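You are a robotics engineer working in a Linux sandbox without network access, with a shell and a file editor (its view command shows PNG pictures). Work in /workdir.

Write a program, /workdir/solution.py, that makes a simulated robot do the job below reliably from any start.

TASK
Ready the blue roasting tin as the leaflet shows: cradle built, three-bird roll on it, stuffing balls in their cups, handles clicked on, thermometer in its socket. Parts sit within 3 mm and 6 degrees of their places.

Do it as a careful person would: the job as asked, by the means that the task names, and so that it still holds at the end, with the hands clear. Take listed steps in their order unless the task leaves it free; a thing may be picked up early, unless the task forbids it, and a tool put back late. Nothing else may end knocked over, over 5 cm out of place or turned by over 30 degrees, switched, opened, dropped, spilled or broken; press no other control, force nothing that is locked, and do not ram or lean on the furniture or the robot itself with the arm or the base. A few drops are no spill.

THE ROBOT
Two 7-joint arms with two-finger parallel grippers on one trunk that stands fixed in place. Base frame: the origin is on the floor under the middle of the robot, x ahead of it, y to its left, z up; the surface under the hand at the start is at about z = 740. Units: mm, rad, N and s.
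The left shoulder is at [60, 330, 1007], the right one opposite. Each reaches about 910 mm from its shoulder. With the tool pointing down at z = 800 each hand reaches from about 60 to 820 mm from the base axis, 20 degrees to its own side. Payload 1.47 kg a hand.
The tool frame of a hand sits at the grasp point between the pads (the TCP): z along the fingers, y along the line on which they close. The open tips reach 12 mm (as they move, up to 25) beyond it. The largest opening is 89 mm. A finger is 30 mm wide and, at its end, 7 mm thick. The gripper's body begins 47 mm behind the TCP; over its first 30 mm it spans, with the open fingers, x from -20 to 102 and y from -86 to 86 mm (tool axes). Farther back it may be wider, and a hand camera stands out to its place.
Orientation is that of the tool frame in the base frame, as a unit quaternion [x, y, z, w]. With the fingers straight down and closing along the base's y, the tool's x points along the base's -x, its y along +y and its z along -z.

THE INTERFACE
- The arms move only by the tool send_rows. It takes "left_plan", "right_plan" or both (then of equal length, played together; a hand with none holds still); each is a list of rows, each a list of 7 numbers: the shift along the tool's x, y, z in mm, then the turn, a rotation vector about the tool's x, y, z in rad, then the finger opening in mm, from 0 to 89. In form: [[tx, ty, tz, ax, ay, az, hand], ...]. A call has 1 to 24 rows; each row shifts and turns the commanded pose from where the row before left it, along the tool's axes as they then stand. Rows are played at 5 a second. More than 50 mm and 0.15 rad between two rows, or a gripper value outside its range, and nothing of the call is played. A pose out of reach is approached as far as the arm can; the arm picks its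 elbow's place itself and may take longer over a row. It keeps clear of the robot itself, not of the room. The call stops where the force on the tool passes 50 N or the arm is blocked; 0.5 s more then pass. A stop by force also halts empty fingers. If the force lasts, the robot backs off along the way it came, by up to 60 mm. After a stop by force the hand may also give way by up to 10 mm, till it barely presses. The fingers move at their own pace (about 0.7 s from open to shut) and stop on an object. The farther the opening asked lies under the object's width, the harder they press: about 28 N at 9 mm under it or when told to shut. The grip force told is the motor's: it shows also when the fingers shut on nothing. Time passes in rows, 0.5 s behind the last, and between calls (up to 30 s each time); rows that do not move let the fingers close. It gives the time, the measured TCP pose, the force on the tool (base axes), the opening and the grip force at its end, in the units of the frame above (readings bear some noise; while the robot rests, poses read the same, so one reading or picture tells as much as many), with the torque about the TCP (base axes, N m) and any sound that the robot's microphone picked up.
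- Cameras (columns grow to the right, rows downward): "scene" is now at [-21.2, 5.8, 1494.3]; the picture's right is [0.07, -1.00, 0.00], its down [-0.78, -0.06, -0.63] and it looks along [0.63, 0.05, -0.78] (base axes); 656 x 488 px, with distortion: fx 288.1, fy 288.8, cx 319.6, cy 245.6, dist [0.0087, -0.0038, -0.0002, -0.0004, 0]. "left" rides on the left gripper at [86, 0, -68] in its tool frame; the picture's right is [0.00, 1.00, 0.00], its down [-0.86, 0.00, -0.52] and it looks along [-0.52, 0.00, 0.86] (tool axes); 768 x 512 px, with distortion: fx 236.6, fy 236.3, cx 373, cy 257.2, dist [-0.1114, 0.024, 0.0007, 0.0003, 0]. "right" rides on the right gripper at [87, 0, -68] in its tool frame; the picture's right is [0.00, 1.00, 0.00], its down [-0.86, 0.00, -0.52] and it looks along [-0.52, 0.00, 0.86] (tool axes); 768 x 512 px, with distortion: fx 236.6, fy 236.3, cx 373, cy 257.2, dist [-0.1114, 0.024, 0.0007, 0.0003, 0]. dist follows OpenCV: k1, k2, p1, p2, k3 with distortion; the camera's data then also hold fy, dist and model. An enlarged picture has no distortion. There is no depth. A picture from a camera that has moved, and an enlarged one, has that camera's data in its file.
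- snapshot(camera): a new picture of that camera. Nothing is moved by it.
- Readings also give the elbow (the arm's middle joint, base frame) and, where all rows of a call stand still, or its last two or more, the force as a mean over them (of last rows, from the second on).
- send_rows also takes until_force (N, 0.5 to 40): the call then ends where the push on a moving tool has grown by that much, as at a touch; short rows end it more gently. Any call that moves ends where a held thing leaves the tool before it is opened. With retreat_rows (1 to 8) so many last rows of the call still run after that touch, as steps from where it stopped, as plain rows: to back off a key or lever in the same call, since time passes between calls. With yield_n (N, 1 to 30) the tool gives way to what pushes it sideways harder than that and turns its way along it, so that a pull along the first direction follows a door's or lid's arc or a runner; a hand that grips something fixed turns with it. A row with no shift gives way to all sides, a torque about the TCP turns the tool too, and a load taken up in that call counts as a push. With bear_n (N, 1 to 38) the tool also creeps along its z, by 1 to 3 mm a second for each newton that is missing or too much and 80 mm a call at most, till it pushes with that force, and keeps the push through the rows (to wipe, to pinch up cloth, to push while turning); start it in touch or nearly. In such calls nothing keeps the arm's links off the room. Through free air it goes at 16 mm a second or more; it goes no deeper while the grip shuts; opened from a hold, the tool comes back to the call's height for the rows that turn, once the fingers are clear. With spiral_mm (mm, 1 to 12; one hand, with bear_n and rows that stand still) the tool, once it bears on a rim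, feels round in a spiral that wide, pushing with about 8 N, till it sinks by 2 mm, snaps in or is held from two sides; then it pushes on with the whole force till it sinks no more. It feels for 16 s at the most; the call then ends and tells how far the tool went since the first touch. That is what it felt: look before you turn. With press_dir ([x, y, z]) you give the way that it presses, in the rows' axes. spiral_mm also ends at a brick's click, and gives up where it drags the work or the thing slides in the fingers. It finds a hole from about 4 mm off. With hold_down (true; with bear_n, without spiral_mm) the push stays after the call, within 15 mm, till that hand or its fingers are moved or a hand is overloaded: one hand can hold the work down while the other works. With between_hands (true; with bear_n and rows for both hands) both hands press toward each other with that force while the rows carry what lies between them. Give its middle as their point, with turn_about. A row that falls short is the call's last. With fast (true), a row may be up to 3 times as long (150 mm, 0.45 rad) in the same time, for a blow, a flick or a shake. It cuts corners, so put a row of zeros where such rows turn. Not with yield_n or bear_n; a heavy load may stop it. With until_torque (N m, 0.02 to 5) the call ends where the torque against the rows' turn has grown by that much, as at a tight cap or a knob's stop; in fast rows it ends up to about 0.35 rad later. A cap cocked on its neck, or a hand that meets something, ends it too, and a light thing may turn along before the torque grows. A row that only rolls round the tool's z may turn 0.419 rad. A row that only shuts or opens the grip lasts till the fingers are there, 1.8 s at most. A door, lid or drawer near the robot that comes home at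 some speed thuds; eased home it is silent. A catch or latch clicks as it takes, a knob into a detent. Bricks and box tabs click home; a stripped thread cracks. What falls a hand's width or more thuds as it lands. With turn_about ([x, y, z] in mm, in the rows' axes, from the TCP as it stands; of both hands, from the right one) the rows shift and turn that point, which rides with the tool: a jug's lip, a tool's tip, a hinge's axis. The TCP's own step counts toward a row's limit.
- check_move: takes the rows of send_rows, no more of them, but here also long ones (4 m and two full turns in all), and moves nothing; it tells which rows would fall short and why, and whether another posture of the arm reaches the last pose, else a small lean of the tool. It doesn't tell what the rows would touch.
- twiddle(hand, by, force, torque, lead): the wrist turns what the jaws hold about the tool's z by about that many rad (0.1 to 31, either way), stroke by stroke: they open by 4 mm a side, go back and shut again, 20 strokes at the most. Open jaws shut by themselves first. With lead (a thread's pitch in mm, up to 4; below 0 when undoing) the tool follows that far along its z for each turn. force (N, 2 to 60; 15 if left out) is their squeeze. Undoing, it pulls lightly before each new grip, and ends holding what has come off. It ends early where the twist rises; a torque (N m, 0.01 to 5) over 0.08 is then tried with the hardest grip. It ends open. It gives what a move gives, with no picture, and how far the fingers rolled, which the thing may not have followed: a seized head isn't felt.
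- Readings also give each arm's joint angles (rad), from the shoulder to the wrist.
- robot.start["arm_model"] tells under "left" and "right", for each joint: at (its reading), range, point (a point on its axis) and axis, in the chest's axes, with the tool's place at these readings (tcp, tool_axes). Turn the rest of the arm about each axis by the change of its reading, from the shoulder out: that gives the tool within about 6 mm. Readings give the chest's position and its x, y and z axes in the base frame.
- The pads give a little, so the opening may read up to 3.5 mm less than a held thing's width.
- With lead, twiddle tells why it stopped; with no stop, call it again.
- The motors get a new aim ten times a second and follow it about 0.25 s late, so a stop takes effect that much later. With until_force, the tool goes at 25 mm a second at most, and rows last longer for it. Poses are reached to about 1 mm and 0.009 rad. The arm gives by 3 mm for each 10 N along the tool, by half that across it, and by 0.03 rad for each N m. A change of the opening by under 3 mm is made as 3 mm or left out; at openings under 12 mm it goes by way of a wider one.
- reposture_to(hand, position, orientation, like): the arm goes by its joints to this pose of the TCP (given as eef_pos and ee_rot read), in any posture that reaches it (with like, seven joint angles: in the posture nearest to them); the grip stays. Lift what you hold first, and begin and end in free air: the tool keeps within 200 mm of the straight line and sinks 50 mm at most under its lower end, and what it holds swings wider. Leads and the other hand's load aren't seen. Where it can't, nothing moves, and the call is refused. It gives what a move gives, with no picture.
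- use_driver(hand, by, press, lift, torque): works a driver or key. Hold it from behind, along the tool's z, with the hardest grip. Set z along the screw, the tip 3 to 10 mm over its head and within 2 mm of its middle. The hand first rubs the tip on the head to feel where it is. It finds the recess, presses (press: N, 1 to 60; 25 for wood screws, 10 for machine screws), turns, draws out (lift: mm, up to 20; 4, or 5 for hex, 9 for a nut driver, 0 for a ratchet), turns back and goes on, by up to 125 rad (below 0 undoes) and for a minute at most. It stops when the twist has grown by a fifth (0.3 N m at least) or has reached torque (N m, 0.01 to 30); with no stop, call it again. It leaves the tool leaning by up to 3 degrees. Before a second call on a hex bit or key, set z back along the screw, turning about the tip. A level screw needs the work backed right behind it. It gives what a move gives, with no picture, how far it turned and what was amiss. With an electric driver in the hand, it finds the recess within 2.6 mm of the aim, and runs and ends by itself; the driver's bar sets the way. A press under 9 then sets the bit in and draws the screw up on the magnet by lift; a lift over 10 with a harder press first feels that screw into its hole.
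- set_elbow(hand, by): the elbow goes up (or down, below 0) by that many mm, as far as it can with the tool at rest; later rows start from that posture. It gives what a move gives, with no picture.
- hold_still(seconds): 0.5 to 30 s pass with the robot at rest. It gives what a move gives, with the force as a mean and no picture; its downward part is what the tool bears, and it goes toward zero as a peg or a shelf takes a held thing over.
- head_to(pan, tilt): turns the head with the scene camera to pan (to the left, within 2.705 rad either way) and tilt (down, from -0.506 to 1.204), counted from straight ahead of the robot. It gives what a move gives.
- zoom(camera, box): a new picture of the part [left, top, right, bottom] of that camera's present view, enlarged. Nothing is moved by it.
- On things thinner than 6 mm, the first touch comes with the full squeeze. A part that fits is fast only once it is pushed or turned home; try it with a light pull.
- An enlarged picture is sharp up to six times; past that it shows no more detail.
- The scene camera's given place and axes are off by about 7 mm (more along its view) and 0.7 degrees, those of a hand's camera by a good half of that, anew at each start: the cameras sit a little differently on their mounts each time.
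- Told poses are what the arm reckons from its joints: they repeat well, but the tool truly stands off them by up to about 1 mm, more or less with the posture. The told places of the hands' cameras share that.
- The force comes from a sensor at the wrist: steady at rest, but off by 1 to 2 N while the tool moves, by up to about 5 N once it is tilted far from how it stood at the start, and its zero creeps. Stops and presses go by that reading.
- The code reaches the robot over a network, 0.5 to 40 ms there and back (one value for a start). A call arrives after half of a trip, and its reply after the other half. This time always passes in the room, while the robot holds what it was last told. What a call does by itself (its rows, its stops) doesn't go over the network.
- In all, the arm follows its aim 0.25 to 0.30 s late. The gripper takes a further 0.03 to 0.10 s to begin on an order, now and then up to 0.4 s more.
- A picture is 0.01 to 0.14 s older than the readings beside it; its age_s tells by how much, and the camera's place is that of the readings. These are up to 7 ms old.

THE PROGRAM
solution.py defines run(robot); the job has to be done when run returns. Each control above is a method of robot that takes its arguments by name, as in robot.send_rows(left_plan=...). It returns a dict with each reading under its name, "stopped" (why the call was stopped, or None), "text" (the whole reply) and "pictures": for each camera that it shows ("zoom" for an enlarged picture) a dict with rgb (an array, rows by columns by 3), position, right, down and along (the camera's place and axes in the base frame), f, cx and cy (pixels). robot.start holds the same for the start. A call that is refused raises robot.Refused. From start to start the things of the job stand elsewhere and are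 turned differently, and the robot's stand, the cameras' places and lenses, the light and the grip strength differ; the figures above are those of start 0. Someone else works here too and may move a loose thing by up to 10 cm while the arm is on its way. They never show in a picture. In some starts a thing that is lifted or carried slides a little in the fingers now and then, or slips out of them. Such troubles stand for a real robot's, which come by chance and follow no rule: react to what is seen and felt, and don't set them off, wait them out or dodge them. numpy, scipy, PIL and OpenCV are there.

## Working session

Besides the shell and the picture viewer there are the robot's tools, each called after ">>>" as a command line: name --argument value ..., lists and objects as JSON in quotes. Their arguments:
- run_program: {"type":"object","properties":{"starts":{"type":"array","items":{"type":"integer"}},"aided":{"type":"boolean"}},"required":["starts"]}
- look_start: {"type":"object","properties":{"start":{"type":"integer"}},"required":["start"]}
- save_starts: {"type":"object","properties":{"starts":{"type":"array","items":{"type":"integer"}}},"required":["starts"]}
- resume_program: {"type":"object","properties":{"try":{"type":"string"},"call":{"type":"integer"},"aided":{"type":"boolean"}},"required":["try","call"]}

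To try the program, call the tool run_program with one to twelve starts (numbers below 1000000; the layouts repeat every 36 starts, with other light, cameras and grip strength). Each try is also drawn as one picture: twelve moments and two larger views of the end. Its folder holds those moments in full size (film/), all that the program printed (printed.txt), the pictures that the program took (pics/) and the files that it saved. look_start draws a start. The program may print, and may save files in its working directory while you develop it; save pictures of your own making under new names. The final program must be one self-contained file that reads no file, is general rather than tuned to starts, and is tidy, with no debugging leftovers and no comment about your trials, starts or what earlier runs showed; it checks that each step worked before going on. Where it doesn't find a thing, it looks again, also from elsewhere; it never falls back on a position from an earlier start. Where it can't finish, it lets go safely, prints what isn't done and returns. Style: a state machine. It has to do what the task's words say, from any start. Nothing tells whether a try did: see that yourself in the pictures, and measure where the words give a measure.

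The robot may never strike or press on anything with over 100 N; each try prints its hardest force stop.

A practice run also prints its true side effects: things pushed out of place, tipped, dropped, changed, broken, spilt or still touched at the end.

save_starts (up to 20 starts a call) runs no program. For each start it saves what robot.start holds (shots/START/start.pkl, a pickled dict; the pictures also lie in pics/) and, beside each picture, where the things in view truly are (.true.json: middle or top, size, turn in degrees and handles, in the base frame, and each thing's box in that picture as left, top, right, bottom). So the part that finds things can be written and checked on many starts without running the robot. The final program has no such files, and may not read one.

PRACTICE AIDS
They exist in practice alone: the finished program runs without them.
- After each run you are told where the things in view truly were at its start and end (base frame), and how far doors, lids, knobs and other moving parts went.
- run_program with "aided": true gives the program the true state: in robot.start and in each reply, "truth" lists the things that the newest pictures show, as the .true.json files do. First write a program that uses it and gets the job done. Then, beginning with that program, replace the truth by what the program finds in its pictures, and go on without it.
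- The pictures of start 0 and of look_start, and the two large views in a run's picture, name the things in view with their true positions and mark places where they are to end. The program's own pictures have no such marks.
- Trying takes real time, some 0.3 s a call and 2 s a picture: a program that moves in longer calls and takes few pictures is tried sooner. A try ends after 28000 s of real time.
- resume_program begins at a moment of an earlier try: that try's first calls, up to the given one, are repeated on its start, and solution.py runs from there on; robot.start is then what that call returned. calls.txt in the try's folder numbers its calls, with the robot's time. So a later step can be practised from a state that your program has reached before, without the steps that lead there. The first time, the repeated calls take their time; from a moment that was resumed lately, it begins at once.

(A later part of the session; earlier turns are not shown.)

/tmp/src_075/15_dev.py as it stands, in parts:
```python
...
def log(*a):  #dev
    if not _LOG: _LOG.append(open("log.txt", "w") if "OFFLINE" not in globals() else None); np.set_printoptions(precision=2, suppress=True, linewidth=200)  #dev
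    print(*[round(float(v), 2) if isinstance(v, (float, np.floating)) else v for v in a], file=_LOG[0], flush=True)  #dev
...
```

>>> run_program --starts '[146,155,163,167,178,144,145,147,149,150,151,153]'

```text
start 146: the program ran to its end; ended at 1332 s after 766 calls; force stops 0; side effects: none; picture: runs/075_start146/film.png
truly, at the start (base frame, mm): blue roasting tin middle [565.0, 60.0, 758.0], turned -90.0 degrees; cradle frame middle [505.0, 301.0, 791.0], turned -86.0 degrees; cradle frame middle [509.0, 253.0, 791.0], turned -86.0 degrees; cradle rod middle [611.0, 355.0, 759.0], turned -85.0 degrees; cradle rod middle [643.0, 358.0, 759.0], turned -85.0 degrees; cradle rod middle [675.0, 361.0, 759.0], turned -85.0 degrees; cradle rod middle [707.0, 363.0, 759.0], turned -85.0 degrees; cradle rod middle [739.0, 366.0, 759.0], turned -85.0 degrees; three-bird roll middle [629.0, -240.0, 772.0], turned -90.0 degrees; stuffing ball middle [370.0, 68.0, 755.0], turned -7.0 degrees; stuffing ball middle [732.0, -185.0, 755.0], turned 10.0 degrees; stuffing ball middle [539.0, -215.0, 759.0], turned 94.0 degrees; stuffing ball middle [397.0, -317.0, 755.0], turned 36.0 degrees; stuffing ball middle [496.0, -306.0, 759.0], turned 38.0 degrees; stuffing ball middle [313.0, -100.0, 755.0], turned 112.0 degrees; stuffing ball middle [750.0, -302.0, 755.0], turned 52.0 degrees
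truly, at the end (base frame, mm): blue roasting tin middle [565.0, 60.0, 758.0], turned -90.0 degrees; cradle frame middle [566.0, -35.0, 787.0], turned -90.0 degrees; cradle frame middle [565.0, 156.0, 787.0], turned -90.0 degrees; cradle rod middle [566.0, 60.0, 770.0], turned -90.0 degrees; cradle rod middle [587.0, 60.0, 780.0], turned -90.0 degrees; cradle rod middle [543.0, 60.0, 780.0], turned -90.0 degrees; cradle rod middle [607.0, 60.0, 786.0], turned -90.0 degrees; cradle rod middle [523.0, 60.0, 786.0], turned -90.0 degrees; three-bird roll middle [565.0, 60.0, 803.0], turned -90.0 degrees; stuffing ball middle [651.0, 159.0, 759.0], turned 38.0 degrees; stuffing ball middle [652.0, 92.0, 759.0], turned -1.0 degrees; stuffing ball middle [651.0, 27.0, 759.0], turned 78.0 degrees; stuffing ball middle [480.0, 94.0, 759.0], turned 36.0 degrees; stuffing ball middle [480.0, -38.0, 759.0], turned 45.0 degrees; stuffing ball middle [479.0, 159.0, 759.0], turned 67.0 degrees; stuffing ball middle [651.0, -39.0, 759.0], turned 52.0 degrees
slid rod [ 1.3 -0.   8.8 -0.   1.5  0. ]
setback in CHECK the rod doesn't sit right
slid rod [ 1.4 -0.  -0.5 -0.  -2.6 -0. ]
setback in LIFT the handle didn't come up
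LOST handle [367. 381. 853.] 608
setback in LIFT the handle didn't come up
LOST handle [364. 383. 862.] 637
setback in CARRY the arm was stopped on its way
LOST handle [358. 271. 863.] 671
setback in CHOOSE shifting the handle doesn't bring it within reach
setback in CHOOSE shifting the handle doesn't bring it within reach
setback in CHOOSE shifting the handle doesn't bring it within reach
Stopped because shifting the handle doesn't bring it within reach. Not in place: 1 x handle, 1 x thermometer

start 155: the program ran to its end; ended at 1241 s after 729 calls; force stops 0; side effects: none; picture: runs/075_start155/film.png
truly, at the start (base frame, mm): blue roasting tin middle [665.0, 110.0, 758.0], turned -90.0 degrees; cradle frame middle [606.0, 398.0, 791.0], turned -87.0 degrees; cradle frame middle [608.0, 350.0, 791.0], turned -87.0 degrees; cradle rod middle [709.0, 444.0, 759.0], turned -92.0 degrees; cradle rod middle [741.0, 443.0, 759.0], turned -92.0 degrees; cradle rod middle [773.0, 442.0, 759.0], turned -92.0 degrees; cradle rod middle [804.0, 441.0, 759.0], turned -92.0 degrees; cradle rod middle [836.0, 440.0, 759.0], turned -92.0 degrees; three-bird roll middle [729.0, -190.0, 772.0], turned -90.0 degrees; stuffing ball middle [444.0, 15.0, 755.0], turned -133.0 degrees; stuffing ball middle [440.0, -148.0, 755.0], turned -20.0 degrees; stuffing ball middle [507.0, -55.0, 755.0], turned 67.0 degrees; stuffing ball middle [479.0, 145.0, 755.0], turned -175.0 degrees; stuffing ball middle [646.0, -176.0, 759.0], turned -104.0 degrees; stuffing ball middle [849.0, -121.0, 755.0], turned -17.0 degrees; stuffing ball middle [835.0, -223.0, 755.0], turned -166.0 degrees
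truly, at the end (base frame, mm): blue roasting tin middle [665.0, 110.0, 758.0], turned -90.0 degrees; cradle frame middle [665.0, 205.0, 787.0], turned -90.0 degrees; cradle frame middle [664.0, 15.0, 787.0], turned -90.0 degrees; cradle rod middle [687.0, 111.0, 780.0], turned -90.0 degrees; cradle rod middle [665.0, 111.0, 770.0], turned -90.0 degrees; cradle rod middle [643.0, 110.0, 780.0], turned -90.0 degrees; cradle rod middle [708.0, 109.0, 786.0], turned 90.0 degrees; cradle rod middle [622.0, 111.0, 786.0], turned -90.0 degrees; three-bird roll middle [665.0, 110.0, 803.0], turned -90.0 degrees; stuffing ball middle [750.0, 208.0, 759.0], turned -80.0 degrees; stuffing ball middle [579.0, 11.0, 759.0], turned 38.0 degrees; stuffing ball middle [750.0, 144.0, 759.0], turned 110.0 degrees; stuffing ball middle [750.0, 77.0, 759.0], turned -55.0 degrees; stuffing ball middle [750.0, 11.0, 759.0], turned -113.0 degrees; stuffing ball middle [580.0, 209.0, 759.0], turned -35.0 degrees; stuffing ball middle [579.0, 142.0, 759.0], turned 180.0 degrees
slid rod [ 1.2 -0.   3.1  0.   1.5  0. ]
slid rod [ 1.1 -0.   1.8  0.   1.2  0. ]
slid rod [ 1.9 -0.   2.   0.  -3.4 -0. ]

start 163: the program ran to its end; ended at 1332 s after 764 calls; force stops 0; side effects: none; picture: runs/075_start163/film.png
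truly, at the start (base frame, mm): blue roasting tin middle [665.0, 160.0, 758.0], turned -90.0 degrees; cradle frame middle [605.0, 408.0, 791.0], turned -89.0 degrees; cradle frame middle [606.0, 360.0, 791.0], turned -89.0 degrees; cradle rod middle [704.0, 435.0, 759.0], turned -85.0 degrees; cradle rod middle [736.0, 437.0, 759.0], turned -85.0 degrees; cradle rod middle [768.0, 440.0, 759.0], turned -85.0 degrees; cradle rod middle [800.0, 443.0, 759.0], turned -85.0 degrees; cradle rod middle [832.0, 446.0, 759.0], turned -85.0 degrees; three-bird roll middle [729.0, -140.0, 772.0], turned -90.0 degrees; stuffing ball middle [519.0, -123.0, 755.0], turned 122.0 degrees; stuffing ball middle [611.0, -54.0, 759.0], turned 73.0 degrees; stuffing ball middle [487.0, -329.0, 755.0], turned 21.0 degrees; stuffing ball middle [652.0, -193.0, 759.0], turned -85.0 degrees; stuffing ball middle [832.0, 152.0, 755.0], turned -151.0 degrees; stuffing ball middle [480.0, 106.0, 755.0], turned -134.0 degrees; stuffing ball middle [859.0, -107.0, 755.0], turned -22.0 degrees
truly, at the end (base frame, mm): blue roasting tin middle [665.0, 160.0, 758.0], turned -90.0 degrees; cradle frame middle [666.0, 255.0, 787.0], turned -90.0 degrees; cradle frame middle [665.0, 65.0, 787.0], turned -90.0 degrees; cradle rod middle [665.0, 161.0, 770.0], turned 90.0 degrees; cradle rod middle [687.0, 160.0, 780.0], turned 90.0 degrees; cradle rod middle [643.0, 160.0, 780.0], turned 90.0 degrees; cradle rod middle [708.0, 160.0, 786.0], turned 90.0 degrees; cradle rod middle [624.0, 160.0, 786.0], turned 90.0 degrees; three-bird roll middle [665.0, 160.0, 803.0], turned -90.0 degrees; stuffing ball middle [750.0, 260.0, 759.0], turned 119.0 degrees; stuffing ball middle [749.0, 61.0,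 759.0], turned 145.0 degrees; stuffing ball middle [580.0, 127.0, 759.0], turned 21.0 degrees; stuffing ball middle [578.0, 61.0, 759.0], turned -100.0 degrees; stuffing ball middle [579.0, 193.0, 759.0], turned 144.0 degrees; stuffing ball middle [750.0, 128.0, 759.0], turned -106.0 degrees; stuffing ball middle [579.0, 259.0, 759.0], turned -36.0 degrees
slid frame [ 1.3  0.   2.  -0.   2.  -0. ]
setback in SEAT the frame doesn't go down into its place
setback in SEAT the frame doesn't go down into its place
slid rod [ 1.8 -0.  -0.5  0.  -1.5  0. ]

start 167: the program ran to its end; ended at 1269 s after 780 calls; force stops 0; side effects: none; picture: runs/075_start167/film.png
truly, at the start (base frame, mm): blue roasting tin middle [413.0, 124.0, 758.0], turned 8.0 degrees; cradle frame middle [482.0, 351.0, 791.0], turned -85.0 degrees; cradle frame middle [487.0, 303.0, 791.0], turned -85.0 degrees; cradle rod middle [590.0, 404.0, 759.0], turned -83.0 degrees; cradle rod middle [622.0, 408.0, 759.0], turned -83.0 degrees; cradle rod middle [653.0, 411.0, 759.0], turned -83.0 degrees; cradle rod middle [685.0, 415.0, 759.0], turned -83.0 degrees; cradle rod middle [717.0, 418.0, 759.0], turned -83.0 degrees; three-bird roll middle [629.0, -190.0, 772.0], turned -90.0 degrees; stuffing ball middle [614.0, 12.0, 755.0], turned -166.0 degrees; stuffing ball middle [721.0, -72.0, 755.0], turned 97.0 degrees; stuffing ball middle [539.0, -167.0, 759.0], turned 110.0 degrees; stuffing ball middle [555.0, -105.0, 759.0], turned -4.0 degrees; stuffing ball middle [785.0, -158.0, 755.0], turned -168.0 degrees; stuffing ball middle [413.0, -275.0, 755.0], turned -86.0 degrees; stuffing ball middle [402.0, -157.0, 755.0], turned 167.0 degrees
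truly, at the end (base frame, mm): blue roasting tin middle [413.0, 124.0, 758.0], turned 8.0 degrees; cradle frame middle [507.0, 137.0, 787.0], turned -172.0 degrees; cradle frame middle [319.0, 110.0, 787.0], turned -172.0 degrees; cradle rod middle [413.0, 124.0, 770.0], turned -172.0 degrees; cradle rod middle [416.0, 102.0, 780.0], turned -172.0 degrees; cradle rod middle [409.0, 145.0, 780.0], turned -172.0 degrees; cradle rod middle [418.0, 82.0, 786.0], turned -172.0 degrees; cradle rod middle [407.0, 165.0, 786.0], turned -172.0 degrees; three-bird roll middle [413.0, 124.0, 803.0], turned -172.0 degrees; stuffing ball middle [523.0, 54.0, 759.0], turned 142.0 degrees; stuffing ball middle [327.0, 25.0, 759.0], turned 135.0 degrees; stuffing ball middle [499.0, 224.0, 759.0], turned 72.0 degrees; stuffing ball middle [458.0, 43.0, 759.0], turned 4.0 degrees; stuffing ball middle [303.0, 195.0, 759.0], turned 5.0 degrees; stuffing ball middle [366.0, 205.0, 759.0], turned -3.0 degrees; stuffing ball middle [393.0, 35.0, 759.0], turned 145.0 degrees
slid frame [-1.5 -0.   1.8  0.   0.3  0. ]
slid frame [-0.7 -0.   3.9 -0.  -2.  -0. ]
slid frame [-0.8 -0.   2.7  0.   1.2  0. ]
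slid rod [ 2.5 -0.   1.2 -0.  -2.   0. ]
setback in CHECK the rod doesn't sit right
slid roll [-1.   0.  -1.7 -0.  -4.3 -0. ]
setback in CHECK the roll doesn't sit right
setback in LIFT the handle didn't come up
LOST handle [315. 330. 864.] 609
slid handle [ 0.2 -0.   0.6  0.   0.5 -0. ]

start 178: the program ran to its end; ended at 866 s after 504 calls; force stops 0; side effects: roast roll broken; picture: runs/075_start178/film.png
truly, at the start (base frame, mm): blue roasting tin middle [516.0, 86.0, 758.0], turned 4.0 degrees; cradle frame middle [474.0, 315.0, 791.0], turned -97.0 degrees; cradle frame middle [468.0, 268.0, 791.0], turned -97.0 degrees; cradle rod middle [652.0, 427.0, 759.0], turned -93.0 degrees; cradle rod middle [684.0, 426.0, 759.0], turned -93.0 degrees; cradle rod middle [716.0, 424.0, 759.0], turned -93.0 degrees; cradle rod middle [747.0, 423.0, 759.0], turned -93.0 degrees; cradle rod middle [779.0, 421.0, 759.0], turned -93.0 degrees; three-bird roll middle [679.0, -190.0, 772.0], turned -90.0 degrees; stuffing ball middle [407.0, -133.0, 755.0], turned 46.0 degrees; stuffing ball middle [419.0, -244.0, 755.0], turned -66.0 degrees; stuffing ball middle [715.0, 186.0, 755.0], turned -132.0 degrees; stuffing ball middle [597.0, -235.0, 759.0], turned 19.0 degrees; stuffing ball middle [850.0, -158.0, 755.0], turned 98.0 degrees; stuffing ball middle [713.0, 60.0, 755.0], turned -75.0 degrees; stuffing ball middle [827.0, -230.0, 755.0], turned -82.0 degrees
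truly, at the end (base frame, mm): blue roasting tin middle [516.0, 86.0, 758.0], turned 4.0 degrees; cradle frame middle [422.0, 80.0, 787.0], turned -176.0 degrees; cradle frame middle [611.0, 93.0, 787.0], turned -176.0 degrees; cradle rod middle [515.0, 107.0, 780.0], turned -177.0 degrees; cradle rod middle [519.0, 45.0, 786.0], turned -176.0 degrees; cradle rod middle [517.0, 86.0, 770.0], turned -176.0 degrees; cradle rod middle [518.0, 65.0, 780.0], turned -176.0 degrees; cradle rod middle [513.0, 128.0, 786.0], turned -176.0 degrees; three-bird roll middle [691.0, -190.0, 772.0], turned -90.0 degrees; stuffing ball middle [407.0, -133.0, 755.0], turned 46.0 degrees; stuffing ball middle [419.0, -244.0, 755.0], turned -66.0 degrees; stuffing ball middle [715.0, 186.0, 755.0], turned -132.0 degrees; stuffing ball middle [597.0, -235.0, 759.0], turned 19.0 degrees; stuffing ball middle [850.0, -158.0, 755.0], turned 98.0 degrees; stuffing ball middle [713.0, 60.0, 755.0], turned -75.0 degrees; stuffing ball middle [827.0, -230.0, 755.0], turned -82.0 degrees
slid rod [ 3.4  0.1 10.1  0.  -0.   0. ]
setback in CHECK the rod doesn't sit right
slid rod [ 2.  -0.   8.6 -0.   0.5  0. ]
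setback in CHECK the rod doesn't sit right
put back roll
setback in GRASP the roll isn't where it was
setback in CHOOSE a roll is not in sight
setback in LIFT the roll has slipped out of the fingers
LOST roll [ 686. -190.  877.] 416
setback in CHOOSE a roll is not in sight
setback in LIFT the roll has slipped out of the fingers
LOST roll [ 690. -191.  875.] 477
setback in CHOOSE a roll is not in sight
Stopped because a roll is not in sight. Not in place: 1 x roll, 8 x ball, 2 x handle, 1 x thermometer

start 144: the program ran to its end; ended at 1217 s after 717 calls; force stops 0; side effects: none; picture: runs/075_start144/film.png
truly, at the start (base frame, mm): blue roasting tin middle [665.0, 60.0, 758.0], turned -90.0 degrees; cradle frame middle [574.0, 318.0, 791.0], turned -95.0 degrees; cradle frame middle [570.0, 270.0, 791.0], turned -95.0 degrees; cradle rod middle [710.0, 375.0, 759.0], turned -95.0 degrees; cradle rod middle [742.0, 372.0, 759.0], turned -95.0 degrees; cradle rod middle [774.0, 370.0, 759.0], turned -95.0 degrees; cradle rod middle [805.0, 367.0, 759.0], turned -95.0 degrees; cradle rod middle [837.0, 365.0, 759.0], turned -95.0 degrees; three-bird roll middle [734.0, -254.0, 772.0], turned -90.0 degrees; stuffing ball middle [621.0, -170.0, 759.0], turned 67.0 degrees; stuffing ball middle [471.0, -71.0, 755.0], turned -67.0 degrees; stuffing ball middle [434.0, -275.0, 755.0], turned 153.0 degrees; stuffing ball middle [603.0, -287.0, 759.0], turned -13.0 degrees; stuffing ball middle [508.0, -317.0, 755.0], turned 102.0 degrees; stuffing ball middle [846.0, -225.0, 755.0], turned -126.0 degrees; stuffing ball middle [453.0, -191.0, 755.0], turned -87.0 degrees
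truly, at the end (base frame, mm): blue roasting tin middle [665.0, 60.0, 758.0], turned -90.0 degrees; cradle frame middle [665.0, 155.0, 787.0], turned -90.0 degrees; cradle frame middle [666.0, -35.0, 787.0], turned -90.0 degrees; cradle rod middle [643.0, 60.0, 780.0], turned 90.0 degrees; cradle rod middle [666.0, 60.0, 770.0], turned 90.0 degrees; cradle rod middle [687.0, 60.0, 780.0], turned 90.0 degrees; cradle rod middle [708.0, 60.0, 786.0], turned 91.0 degrees; cradle rod middle [623.0, 60.0, 786.0], turned 90.0 degrees; three-bird roll middle [665.0, 60.0, 803.0], turned -90.0 degrees; stuffing ball middle [750.0, -38.0, 759.0], turned 70.0 degrees; stuffing ball middle [752.0, 28.0, 759.0], turned 38.0 degrees; stuffing ball middle [750.0, 160.0, 759.0], turned -170.0 degrees; stuffing ball middle [578.0, 27.0, 759.0], turned -58.0 degrees; stuffing ball middle [580.0, -38.0, 759.0], turned 110.0 degrees; stuffing ball middle [578.0, 158.0, 759.0], turned -144.0 degrees; stuffing ball middle [750.0, 94.0, 759.0], turned -28.0 degrees

start 145: the program ran to its end; ended at 1311 s after 748 calls; force stops 0; side effects: none; picture: runs/075_start145/film.png
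truly, at the start (base frame, mm): blue roasting tin middle [434.0, 189.0, 758.0], turned -12.0 degrees; cradle frame middle [498.0, 417.0, 791.0], turned -82.0 degrees; cradle frame middle [504.0, 370.0, 791.0], turned -82.0 degrees; cradle rod middle [610.0, 471.0, 759.0], turned -96.0 degrees; cradle rod middle [642.0, 468.0, 759.0], turned -96.0 degrees; cradle rod middle [674.0, 465.0, 759.0], turned -96.0 degrees; cradle rod middle [706.0, 462.0, 759.0], turned -96.0 degrees; cradle rod middle [738.0, 459.0, 759.0], turned -96.0 degrees; three-bird roll middle [629.0, -140.0, 772.0], turned -90.0 degrees; stuffing ball middle [786.0, -183.0, 755.0], turned -148.0 degrees; stuffing ball middle [544.0, -127.0, 759.0], turned 73.0 degrees; stuffing ball middle [373.0, -216.0, 755.0], turned -140.0 degrees; stuffing ball middle [489.0, -175.0, 759.0], turned -142.0 degrees; stuffing ball middle [376.0, -47.0, 755.0], turned 86.0 degrees; stuffing ball middle [658.0, 39.0, 755.0], turned 41.0 degrees; stuffing ball middle [347.0, -139.0, 755.0], turned 57.0 degrees
truly, at the end (base frame, mm): blue roasting tin middle [434.0, 189.0, 758.0], turned -12.0 degrees; cradle frame middle [341.0, 207.0, 787.0], turned 168.0 degrees; cradle frame middle [527.0, 170.0, 787.0], turned -11.0 degrees; cradle rod middle [435.0, 189.0, 770.0], turned 169.0 degrees; cradle rod middle [443.0, 230.0, 786.0], turned 168.0 degrees; cradle rod middle [426.0, 148.0, 786.0], turned 169.0 degrees; cradle rod middle [430.0, 167.0, 780.0], turned 169.0 degrees; cradle rod middle [438.0, 210.0, 780.0], turned 169.0 degrees; three-bird roll middle [436.0, 188.0, 803.0], turned -11.0 degrees; stuffing ball middle [353.0, 292.0, 759.0], turned -2.0 degrees; stuffing ball middle [547.0, 254.0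, 759.0], turned 16.0 degrees; stuffing ball middle [418.0, 279.0, 759.0], turned 1.0 degrees; stuffing ball middle [483.0, 266.0, 759.0], turned -48.0 degrees; stuffing ball middle [449.0, 98.0, 759.0], turned 30.0 degrees; stuffing ball middle [514.0, 85.0, 759.0], turned -29.0 degrees; stuffing ball middle [385.0, 112.0, 759.0], turned 15.0 degrees
setback in LIFT the frame didn't come up
LOST frame [505. 370. 883.] 78
slid frame [-0.4  0.  -0.6 -0.  -0.6 -0. ]
slid roll [-0.6 -0.  -0.7 -0.  -4.2  0. ]
setback in CHECK the ball doesn't sit right

start 147: the program ran to its end; ended at 1233 s after 719 calls; force stops 0; side effects: none; picture: runs/075_start147/film.png
truly, at the start (base frame, mm): blue roasting tin middle [519.0, 159.0, 758.0], turned 1.0 degrees; cradle frame middle [422.0, 404.0, 791.0], turned -70.0 degrees; cradle frame middle [438.0, 359.0, 791.0], turned -70.0 degrees; cradle rod middle [595.0, 500.0, 759.0], turned -95.0 degrees; cradle rod middle [627.0, 498.0, 759.0], turned -95.0 degrees; cradle rod middle [659.0, 495.0, 759.0], turned -95.0 degrees; cradle rod middle [691.0, 492.0, 759.0], turned -95.0 degrees; cradle rod middle [723.0, 490.0, 759.0], turned -95.0 degrees; three-bird roll middle [629.0, -140.0, 772.0], turned -90.0 degrees; stuffing ball middle [715.0, -37.0, 755.0], turned 151.0 degrees; stuffing ball middle [504.0, -198.0, 759.0], turned -146.0 degrees; stuffing ball middle [366.0, -83.0, 755.0], turned 26.0 degrees; stuffing ball middle [429.0, -112.0, 755.0], turned -11.0 degrees; stuffing ball middle [618.0, 12.0, 755.0], turned 107.0 degrees; stuffing ball middle [373.0, -9.0, 755.0], turned -86.0 degrees; stuffing ball middle [792.0, -113.0, 755.0], turned -23.0 degrees
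truly, at the end (base frame, mm): blue roasting tin middle [519.0, 159.0, 758.0], turned 1.0 degrees; cradle frame middle [614.0, 161.0, 787.0], turned -179.0 degrees; cradle frame middle [424.0, 157.0, 787.0], turned 1.0 degrees; cradle rod middle [519.0, 202.0, 786.0], turned 1.0 degrees; cradle rod middle [519.0, 116.0, 786.0], turned -179.0 degrees; cradle rod middle [520.0, 181.0, 780.0], turned -179.0 degrees; cradle rod middle [520.0, 159.0, 770.0], turned -179.0 degrees; cradle rod middle [519.0, 137.0, 780.0], turned -179.0 degrees; three-bird roll middle [521.0, 159.0, 803.0], turned 1.0 degrees; stuffing ball middle [485.0, 244.0, 759.0], turned -162.0 degrees; stuffing ball middle [553.0, 74.0, 759.0], turned 170.0 degrees; stuffing ball middle [486.0, 73.0, 759.0], turned -3.0 degrees; stuffing ball middle [551.0, 246.0, 759.0], turned 72.0 degrees; stuffing ball middle [619.0, 75.0, 759.0], turned 93.0 degrees; stuffing ball middle [617.0, 246.0, 759.0], turned 50.0 degrees; stuffing ball middle [418.0, 243.0, 759.0], turned -14.0 degrees
slid frame [ 1.2 -0.   1.6  0.   1.7  0. ]
setback in SEAT the frame doesn't go down into its place
slid roll [-0.7 -0.   1.5  0.  -3.  -0. ]

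start 149: the program ran to its end; ended at 1318 s after 749 calls; force stops 0; side effects: none; picture: runs/075_start149/film.png
truly, at the start (base frame, mm): blue roasting tin middle [543.0, 64.0, 758.0], turned 90.0 degrees; cradle frame middle [503.0, 317.0, 791.0], turned -102.0 degrees; cradle frame middle [493.0, 270.0, 791.0], turned -102.0 degrees; cradle rod middle [607.0, 359.0, 759.0], turned -92.0 degrees; cradle rod middle [639.0, 358.0, 759.0], turned -92.0 degrees; cradle rod middle [671.0, 357.0, 759.0], turned -92.0 degrees; cradle rod middle [703.0, 356.0, 759.0], turned -92.0 degrees; cradle rod middle [735.0, 354.0, 759.0], turned -92.0 degrees; three-bird roll middle [633.0, -245.0, 772.0], turned -90.0 degrees; stuffing ball middle [336.0, -99.0, 755.0], turned -93.0 degrees; stuffing ball middle [342.0, -353.0, 755.0], turned -7.0 degrees; stuffing ball middle [516.0, -218.0, 759.0], turned -60.0 degrees; stuffing ball middle [474.0, -337.0, 759.0], turned 148.0 degrees; stuffing ball middle [383.0, -157.0, 755.0], turned 25.0 degrees; stuffing ball middle [310.0, -196.0, 755.0], turned 88.0 degrees; stuffing ball middle [773.0, -190.0, 755.0], turned 161.0 degrees
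truly, at the end (base frame, mm): blue roasting tin middle [543.0, 64.0, 758.0], turned 90.0 degrees; cradle frame middle [543.0, 160.0, 787.0], turned -90.0 degrees; cradle frame middle [542.0, -31.0, 787.0], turned -90.0 degrees; cradle rod middle [543.0, 65.0, 770.0], turned 90.0 degrees; cradle rod middle [565.0, 64.0, 780.0], turned 90.0 degrees; cradle rod middle [521.0, 64.0, 780.0], turned 90.0 degrees; cradle rod middle [585.0, 63.0, 786.0], turned 90.0 degrees; cradle rod middle [501.0, 65.0, 786.0], turned 90.0 degrees; three-bird roll middle [543.0, 64.0, 803.0], turned -90.0 degrees; stuffing ball middle [629.0, 162.0, 759.0], turned -35.0 degrees; stuffing ball middle [456.0, -34.0, 759.0], turned 99.0 degrees; stuffing ball middle [628.0, 31.0, 759.0], turned -74.0 degrees; stuffing ball middle [457.0, 163.0, 759.0], turned -168.0 degrees; stuffing ball middle [629.0, -35.0, 759.0], turned -4.0 degrees; stuffing ball middle [457.0, 32.0, 759.0], turned 66.0 degrees; stuffing ball middle [457.0, 98.0, 759.0], turned 145.0 degrees
slid rod [ 1.4  0.   0.3  0.  -1.7  0. ]
slid rod [ 2.5 -0.   7.7  0.  -0.1 -0. ]
setback in CHECK the rod doesn't sit right
slid handle [-0.3  0.  -0.6 -0.  -1.5  0. ]

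start 150: the program ran to its end; ended at 1391 s after 765 calls; force stops 0; side effects: none; picture: runs/075_start150/film.png
truly, at the start (base frame, mm): blue roasting tin middle [615.0, 110.0, 758.0], turned -90.0 degrees; cradle frame middle [497.0, 357.0, 791.0], turned -82.0 degrees; cradle frame middle [503.0, 310.0, 791.0], turned -82.0 degrees; cradle rod middle [663.0, 384.0, 759.0], turned -88.0 degrees; cradle rod middle [695.0, 386.0, 759.0], turned -88.0 degrees; cradle rod middle [727.0, 387.0, 759.0], turned -88.0 degrees; cradle rod middle [759.0, 388.0, 759.0], turned -88.0 degrees; cradle rod middle [791.0, 390.0, 759.0], turned -88.0 degrees; three-bird roll middle [701.0, -186.0, 772.0], turned -91.0 degrees; stuffing ball middle [459.0, -102.0, 755.0], turned 10.0 degrees; stuffing ball middle [772.0, -243.0, 756.0], turned 75.0 degrees; stuffing ball middle [544.0, -91.0, 759.0], turned 67.0 degrees; stuffing ball middle [800.0, -157.0, 755.0], turned -90.0 degrees; stuffing ball middle [793.0, -78.0, 755.0], turned 178.0 degrees; stuffing ball middle [372.0, -107.0, 755.0], turned -138.0 degrees; stuffing ball middle [585.0, -175.0, 759.0], turned 28.0 degrees
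truly, at the end (base frame, mm): blue roasting tin middle [615.0, 110.0, 758.0], turned -90.0 degrees; cradle frame middle [615.0, 15.0, 787.0], turned -90.0 degrees; cradle frame middle [615.0, 205.0, 787.0], turned -90.0 degrees; cradle rod middle [615.0, 110.0, 770.0], turned 90.0 degrees; cradle rod middle [637.0, 110.0, 780.0], turned 90.0 degrees; cradle rod middle [593.0, 111.0, 780.0], turned 90.0 degrees; cradle rod middle [657.0, 110.0, 786.0], turned 90.0 degrees; cradle rod middle [574.0, 110.0, 786.0], turned 90.0 degrees; three-bird roll middle [615.0, 110.0, 803.0], turned -90.0 degrees; stuffing ball middle [701.0, 77.0, 759.0], turned 55.0 degrees; stuffing ball middle [529.0, 11.0, 759.0], turned 74.0 degrees; stuffing ball middle [530.0, 77.0, 759.0], turned 37.0 degrees; stuffing ball middle [530.0, 144.0, 759.0], turned -108.0 degrees; stuffing ball middle [530.0, 210.0, 759.0], turned 133.0 degrees; stuffing ball middle [700.0, 144.0, 759.0], turned -77.0 degrees; stuffing ball middle [701.0, 11.0, 759.0], turned 20.0 degrees
slid frame [-0.3 -0.  -0.9 -0.  -0.8  0. ]
slid rod [ 2.6 -0.  -5.5  0.  -4.2  0. ]
slid rod [ 1.8  0.  -0.3  0.  -1.4  0. ]
setback in CARRY the arm was stopped on its way
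LOST handle [494. 327. 898.] 574
slid handle [ 0.4 -0.   0.9 -0.   0.6  0. ]

start 151: the program ran to its end; ended at 1448 s after 833 calls; force stops 0; side effects: none; picture: runs/075_start151/film.png
truly, at the start (base frame, mm): blue roasting tin middle [546.0, 175.0, 758.0], turned -2.0 degrees; cradle frame middle [548.0, 472.0, 791.0], turned -91.0 degrees; cradle frame middle [546.0, 424.0, 791.0], turned -91.0 degrees; cradle rod middle [655.0, 513.0, 759.0], turned -90.0 degrees; cradle rod middle [687.0, 513.0, 759.0], turned -90.0 degrees; cradle rod middle [719.0, 512.0, 759.0], turned -90.0 degrees; cradle rod middle [751.0, 512.0, 759.0], turned -90.0 degrees; cradle rod middle [783.0, 512.0, 759.0], turned -90.0 degrees; three-bird roll middle [679.0, -90.0, 772.0], turned -90.0 degrees; stuffing ball middle [776.0, 34.0, 755.0], turned -5.0 degrees; stuffing ball middle [594.0, -65.0, 759.0], turned 101.0 degrees; stuffing ball middle [384.0, -97.0, 755.0], turned -47.0 degrees; stuffing ball middle [345.0, -158.0, 755.0], turned -84.0 degrees; stuffing ball middle [787.0, -64.0, 755.0], turned -175.0 degrees; stuffing ball middle [825.0, -149.0, 755.0], turned -67.0 degrees; stuffing ball middle [437.0, -35.0, 755.0], turned -128.0 degrees
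truly, at the end (base frame, mm): blue roasting tin middle [546.0, 175.0, 758.0], turned -2.0 degrees; cradle frame middle [451.0, 178.0, 787.0], turned 179.0 degrees; cradle frame middle [641.0, 173.0, 787.0], turned 179.0 degrees; cradle rod middle [545.0, 176.0, 770.0], turned 179.0 degrees; cradle rod middle [544.0, 154.0, 780.0], turned 179.0 degrees; cradle rod middle [546.0, 197.0, 780.0], turned 179.0 degrees; cradle rod middle [544.0, 134.0, 786.0], turned 179.0 degrees; cradle rod middle [548.0, 218.0, 786.0], turned 179.0 degrees; three-bird roll middle [546.0, 175.0, 803.0], turned -1.0 degrees; stuffing ball middle [514.0, 261.0, 759.0], turned -82.0 degrees; stuffing ball middle [643.0, 88.0, 759.0], turned 40.0 degrees; stuffing ball middle [580.0, 260.0, 759.0], turned 98.0 degrees; stuffing ball middle [511.0, 90.0, 759.0], turned -121.0 degrees; stuffing ball middle [445.0, 93.0, 759.0], turned -102.0 degrees; stuffing ball middle [450.0, 263.0, 759.0], turned -66.0 degrees; stuffing ball middle [576.0, 89.0, 759.0], turned -174.0 degrees
slid frame [-0.9 -0.1 17.3  0.   6.8  0.1]
setback in CHECK the frame doesn't sit right
slid rod [ 1.7  0.  -0.4  0.  -2.3 -0. ]
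slid rod [ 2.8 -0.  -0.2 -0.  -2.8  0. ]
setback in CHECK the rod doesn't sit right
slid roll [ 0.2  0.   0.7  0.  -0.6  0. ]
setback in LIFT the handle didn't come up
LOST handle [425. 356. 863.] 589
slid handle [ 0.4  0.   1.9 -0.   0.6  0. ]
slid thermometer [-0.8  0.  -0.3  0.   4.1 -0. ]

start 153: the program ran to its end; ended at 1385 s after 825 calls; force stops 0; side effects: none; picture: runs/075_start153/film.png
truly, at the start (base frame, mm): blue roasting tin middle [488.0, 60.0, 758.0], turned 99.0 degrees; cradle frame middle [545.0, 309.0, 791.0], turned -90.0 degrees; cradle frame middle [545.0, 261.0, 791.0], turned -90.0 degrees; cradle rod middle [659.0, 340.0, 759.0], turned -94.0 degrees; cradle rod middle [691.0, 338.0, 759.0], turned -94.0 degrees; cradle rod middle [723.0, 335.0, 759.0], turned -94.0 degrees; cradle rod middle [755.0, 333.0, 759.0], turned -94.0 degrees; cradle rod middle [787.0, 331.0, 759.0], turned -94.0 degrees; three-bird roll middle [679.0, -240.0, 772.0], turned -90.0 degrees; stuffing ball middle [723.0, 30.0, 755.0], turned -119.0 degrees; stuffing ball middle [661.0, 34.0, 755.0], turned 154.0 degrees; stuffing ball middle [379.0, -206.0, 755.0], turned 24.0 degrees; stuffing ball middle [774.0, -290.0, 755.0], turned 18.0 degrees; stuffing ball middle [559.0, -275.0, 759.0], turned 9.0 degrees; stuffing ball middle [720.0, -86.0, 755.0], turned 5.0 degrees; stuffing ball middle [666.0, 110.0, 755.0], turned -24.0 degrees
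truly, at the end (base frame, mm): blue roasting tin middle [488.0, 60.0, 758.0], turned 99.0 degrees; cradle frame middle [503.0, -34.0, 787.0], turned -81.0 degrees; cradle frame middle [474.0, 154.0, 787.0], turned -81.0 degrees; cradle rod middle [488.0, 60.0, 770.0], turned 99.0 degrees; cradle rod middle [510.0, 63.0, 780.0], turned 99.0 degrees; cradle rod middle [467.0, 56.0, 780.0], turned 99.0 degrees; cradle rod middle [530.0, 67.0, 786.0], turned 99.0 degrees; cradle rod middle [446.0, 55.0, 786.0], turned 98.0 degrees; three-bird roll middle [488.0, 60.0, 803.0], turned -81.0 degrees; stuffing ball middle [407.0, 14.0, 759.0], turned -80.0 degrees; stuffing ball middle [567.0, 106.0, 759.0], turned 141.0 degrees; stuffing ball middle [578.0, 41.0, 759.0], turned 18.0 degrees; stuffing ball middle [418.0, -50.0, 759.0], turned 28.0 degrees; stuffing ball middle [589.0, -24.0, 759.0], turned 9.0 degrees; stuffing ball middle [397.0, 79.0, 759.0], turned -45.0 degrees; stuffing ball middle [556.0, 172.0, 759.0], turned 0.0 degrees
slid rod [ 3.4  0.   1.   0.  -2.8  0. ]
setback in CHECK the rod doesn't sit right
slid rod [ 3.6  0.   0.9  0.  -2.9  0. ]
setback in CHECK the rod doesn't sit right
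slid rod [ 3.2  0.   0.4  0.  -2.7  0. ]
setback in CHECK the rod doesn't sit right
slid rod [ 9.4 -0.1  3.6 -0.  -7.5  0. ]
slid rod [-7.1  0.  -3.9  0.   5.  -0. ]
slid handle [ 0.8 -0.  -0.   0.   0.6 -0. ]
setback in DRAG the fingers met something on their way down
slid thermometer [-1.6  0.  -1.3 -0.  -0.3 -0. ]
```

```bash
cd /workdir && cat > dev/lf.sh <<'EOF'
#!/bin/bash
# lf.sh RUN PATTERN before after [nth]
f=runs/$1/log.txt
n=$(grep -n "$2" $f | sed -n "${5:-1}p" | cut -d: -f1)
sed -n "$((n-$3)),$((n+$4))p" $f | grep -v "zoom\|^play\|in view\|checkpoint" | sed 's/ q \[[^]]*\]//; s/ e \[[^]]*\]//; s/ M \[[^]]*\]//' | cut -c1-210
EOF
chmod +x dev/lf.sh; for r in 146 167 150 151; do echo "--- $r"; dev/lf.sh 075_start$r "LOST handle" 42 0; done
```

```text
--- 146
handle red [0.77]
  found handle (358.7 383.1 747.5 yaw 175.7 z 0.000 0.000 1.000)
== CHOOSE
move left handle (367.2 382.5 771.0 yaw -4.3 z -0.341 0.025 -0.940) -> (573.0 155.3 856.2 yaw 0.3 z -0.342 -0.002 -0.940) True
== AIM
    l t 975.6 [ 520.92  199.6  1099.54] F [ 0.1 -0.2 -0.4] gap 0.0 22.8  
    l t 978.7 [387.4  335.8  837.02] F [-0.1 -0.1  0. ] gap 28.1 0.0  
    l t 980.6 [391.6  380.4  837.12] F [ 0.1 -0.2  0. ] gap 28.1 0.2  
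  fit handle (358.4 382.1 748.9 yaw 175.9 z -0.004 0.001 1.000) moved [0.26 1.05 1.43 0.03 0.26 0.16] proof 0.92
  fit handle (358.4 382.1 749.0 yaw 175.9 z -0.005 0.003 1.000) moved [0.19 1.06 1.5  0.16 0.31 0.15] proof 0.92
  fit handle (358.8 380.9 748.3 yaw 175.9 z 0.072 0.997 0.012) moved [-0.27  2.23  0.84 89.31  0.36 -0.16] proof 0.42
  fit handle (361.4 380.3 753.2 yaw 176.0 z 0.070 0.994 -0.086) moved [-2.88  2.65  5.74 94.92  0.16  0.17] proof 0.54
== GRASP
    l t 983.4 [377.8  381.2  802.52] F [0.1 0.  0.1] gap 28.1 0.0  
  fit handle (358.6 382.3 748.9 yaw 176.0 z -0.004 0.001 1.000) moved [-0.18 -0.25 -0.   -0.   -0.    0.08] proof 0.9
    l t 986.3 [366.7  381.2  772.32] F [ 0.  -0.2 -0.5] gap 28.1 0.0  
    l t 987.2 [366.9  381.2  772.92] F [ 0.  -0.1 -0.1] gap 17.9 25.2  
held [ 0.03 -0.3   0.47 -0.03 -0.05 -0.07]
  fit handle (357.8 381.9 748.2 yaw -4.1 z 0.003 -0.003 1.000) moved [-0.6   0.04 -0.77  0.03  0.44  0.04] proof 0.86
  in hand [-0.08 -0.03  1.4   0.01 -0.48 -0.05]
== LIFT
    l t 988.6 [367.   381.1  813.42] F [ 0.1 -0.3 -0.2] gap 8.0 0.1 stopped in row 5 (left hand): the held thing left the tool; the commanded pose is now the measured one 
    l t 989.4 [367.   381.1  813.22] F [ 0.1 -0.2  0. ] gap 8.0 0.1  
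SETBACK the handle didn't come up
== RECOVER
    l t 991.7 [366.9  381.3  853.72] F [ 0.1 -0.2  0.1] gap 8.0 0.0  
    l t 992.5 [366.8  381.3  853.42] F [ 0.  -0.1 -0.1] gap 8.0 0.1  
LOST handle
--- 167
move left handle (315.1 330.2 772.1 yaw 17.5 z -0.166 -0.052 -0.985) -> (507.4 133.4 857.3 yaw -81.6 z -0.025 0.172 -0.985) True
== AIM
    r t 964.4 [ 521.06 -199.32 1100.59] F [-0.2 -0.6  1. ] gap 36.7 0.0  
    r t 966.2 [ 259.46 -450.12 1170.09] F [-0.2 -0.5  1.1] gap 36.7 0.1  
    l t 968.0 [ 520.63  199.5  1099.61] F [-0.2 -0.7  0.4] gap 36.4 0.0  
    l t 971.1 [339.89 290.89 841.06] F [-0.2 -0.4  0.3] gap 27.5 0.1  
    l t 972.9 [326.89 334.19 841.36] F [ 0.1 -0.3  0.3] gap 27.5 0.1  
  fit handle (311.4 328.3 748.4 yaw 17.5 z 0.001 0.003 1.000) moved [ 0.27 -0.75  0.86 -0.14  0.09 -0.05] proof 0.93
  fit handle (311.4 328.3 748.4 yaw 17.5 z -0.001 0.008 1.000) moved [ 0.3  -0.78  0.92 -0.44  0.08 -0.05] proof 0.93
  fit handle (312.2 327.2 747.7 yaw 17.4 z 0.299 -0.954 -0.013) moved [ 0.74 -2.01  0.22 90.72 -0.25  0.09] proof 0.47
  fit handle (311.9 328.9 752.0 yaw 17.4 z 0.287 -0.935 -0.209) moved [  0.95  -0.31   4.47 102.05   1.05  -1.53] proof 0.66
== GRASP
    l t 976.0 [320.99 331.19 805.05] F [ 0.  -0.7  0.3] gap 27.5 0.0  
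  fit handle (311.6 328.4 748.4 yaw 17.4 z 0.001 0.003 1.000) moved [ 0.19  0.05  0.   -0.    0.   -0.03] proof 0.91
    l t 978.9 [316.09 329.59 773.35] F [ 0.2 -0.3  0.5] gap 27.5 0.0  
    l t 979.8 [315.99 329.59 773.25] F [ 0.3 -0.3  0.4] gap 18.0 27.6  
held [-0.33 -0.19  0.34 -0.06  0.02  0.09]
  fit handle (311.6 328.0 748.2 yaw 17.5 z 0.001 0.004 1.000) moved [ 0.28 -0.07 -0.31  0.01 -0.07 -0.01] proof 0.85
  in hand [-0.03  0.08  0.6   0.01  0.09  0.01]
== LIFT
    l t 981.5 [314.89 329.59 823.85] F [ 0.3 -0.3  0.4] gap 7.1 0.1 stopped in row 6 (left hand): the held thing left the tool; the commanded pose is now the measured one 
    l t 982.2 [314.99 329.59 823.65] F [ 0.2 -0.3  0.3] gap 7.1 0.1  
SETBACK the handle didn't come up
== RECOVER
    l t 984.5 [314.69 329.59 864.45] F [ 0.2 -0.5  0.1] gap 7.1 0.1  
    l t 985.2 [314.59 329.59 864.15] F [ 0.1 -0.5  0.3] gap 7.1 0.0  
LOST handle
--- 150
    l t 1037.9 [549.51 431.09 838.64] F [0.  0.1 0.6] gap 27.6 0.0  
  fit handle (547.8 458.2 748.8 yaw -1.0 z -0.001 0.004 1.000) moved [-2.13 -0.17  1.28 -0.25 -0.05  0.32] proof 0.75
  fit handle (547.8 458.2 748.8 yaw -1.0 z -0.001 0.021 1.000) moved [-2.12 -0.18  1.3  -1.19 -0.07  0.3 ] proof 0.75
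  fit handle (548.3 456.3 751.4 yaw -1.1 z -0.019 -1.000 -0.002) moved [-1.59 -2.1   3.89 90.1   0.13  0.26] proof 0.49
  fit handle (547.9 458.1 748.9 yaw -1.0 z -0.018 -0.984 0.179) moved [-2.   -0.26  1.39 79.67  0.08  0.37] proof 0.52
== GRASP
    l t 1041.8 [547.01 442.39 803.54] F [0.  0.6 0.6] gap 27.6 0.0  
  fit handle (547.5 458.1 748.8 yaw -1.0 z -0.001 0.004 1.000) moved [-0.34 -0.1  -0.   -0.    0.    0.03] proof 0.75
    l t 1044.7 [547.41 450.89 773.04] F [0.4 0.4 0. ] gap 27.6 0.0  
    l t 1046.0 [547.31 451.79 770.84] F [0.4 0.  0.2] gap 27.6 0.1  
    l t 1047.0 [547.61 451.29 771.04] F [0.5 0.6 0.7] gap 20.4 23.0  
held [ 0.05 -0.23 -1.84 -0.16  0.05 -0.17]
  fit handle (547.8 459.5 748.7 yaw -1.3 z -0.010 -0.286 0.958) moved [-0.07  1.2  -0.44 -0.05 -0.19 -0.04] proof 0.52
  in hand [-0.11  6.03 -0.33 16.7   0.28 -0.01]
== LIFT
    l t 1048.9 [547.51 451.79 821.04] F [-0.1  0.7  0. ] gap 20.4 22.5  
  fit handle (547.5 460.6 796.5 yaw -1.7 z -0.036 -0.286 0.958) moved [-0.26  0.   -2.18  0.   -1.46 -0.  ] proof 0.51
  in hand [-0.98  6.04  1.87 16.7   1.72 -0.23]
  fit handle (547.5 461.1 794.8 yaw -2.2 z -0.064 -0.285 0.957) moved [-0.23  0.   -4.01  0.   -3.06 -0.  ] proof 0.53
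  in hand [-1.6   6.05  3.72 16.69  3.31 -0.47]
  slid? [0.47 0.51 0.53]
== CARRY
    l t 1053.3 [493.9  327.21 858.43] F [0.2 0.3 0.3] gap 7.6 0.1 stopped in row 17 (left hand): the held thing left the tool; the commanded pose is now the measured one 
SETBACK the arm was stopped on its way
== RECOVER
    l t 1055.7 [494.7  327.31 898.03] F [-0.1  0.3  0.5] gap 7.6 0.1  
    l t 1056.5 [494.31 327.21 897.93] F [-0.1  0.3  0.4] gap 7.6 0.1  
LOST handle
--- 151
move left handle (429.0 356.9 772.5 yaw -1.2 z -0.000 -0.000 -1.000) -> (641.5 171.6 857.7 yaw -91.8 z -0.000 0.000 -1.000) True
== AIM
    r t 993.4 [ 518.89 -200.09 1100.56] F [ 0.7 -0.5  0.8] gap 37.2 0.1  
    r t 995.2 [ 259.79 -449.79 1169.96] F [ 0.7 -0.4  0.6] gap 37.2 0.1  
    l t 997.8 [ 519.6   200.95 1100.11] F [ 0.6 -0.5 -0.3] gap 36.9 0.0  
    l t 1001.5 [428.5  311.74 843.01] F [ 0.7 -0.6 -0.3] gap 27.6 0.0  
    l t 1003.4 [428.9  356.64 842.51] F [ 0.5 -0.4 -0.2] gap 27.6 0.1  
  fit handle (426.1 356.1 748.6 yaw -1.1 z -0.005 0.004 1.000) moved [-2.9  -0.86  1.07 -0.21 -0.27  0.14] proof 0.92
  fit handle (426.1 356.0 748.8 yaw -1.1 z -0.008 0.014 1.000) moved [-2.82 -0.93  1.29 -0.79 -0.48  0.11] proof 0.92
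  fit handle (426.0 354.7 748.4 yaw -1.1 z -0.020 -1.000 -0.009) moved [-2.91 -2.22  0.9  90.49  0.14  0.06] proof 0.53
  fit handle (426.2 356.5 750.2 yaw -1.1 z -0.020 -0.972 -0.236) moved [ -2.73  -0.37   2.68 103.64   0.29  -0.16] proof 0.63
== GRASP
    l t 1006.5 [426.2  356.44 805.91] F [ 0.4 -0.5 -0.4] gap 27.6 0.1  
  fit handle (426.1 356.1 748.6 yaw -1.1 z -0.005 0.004 1.000) moved [ 0.03 -0.    0.   -0.    0.    0.04] proof 0.9
    l t 1009.5 [426.   356.24 773.61] F [ 0.5 -0.4 -0.4] gap 27.6 0.1  
    l t 1010.7 [426.   356.34 773.71] F [ 0.7 -0.3 -0.2] gap 17.9 20.9  
held [-0.06  0.18  0.15  0.02  0.03 -0.04]
  fit handle (426.5 356.2 748.8 yaw -1.1 z -0.006 0.003 1.000) moved [ 0.55  0.03  0.11  0.   -0.19 -0.05] proof 0.83
  in hand [ 0.41 -0.03  0.04  0.    0.23  0.05]
== LIFT
    l t 1012.2 [425.8  356.64 823.71] F [ 0.5 -0.4 -0.6] gap 7.5 0.0 stopped in row 6 (left hand): the held thing left the tool; the commanded pose is now the measured one 
    l t 1013.0 [426.   356.64 823.41] F [ 0.6 -0.3 -0.6] gap 7.5 0.0  
SETBACK the handle didn't come up
== RECOVER
    l t 1015.4 [425.5  356.44 863.41] F [ 0.5 -0.4 -0.3] gap 7.5 0.0  
    l t 1016.2 [425.3  356.44 863.11] F [ 0.6 -0.4 -0.3] gap 7.5 0.0  
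LOST handle
```

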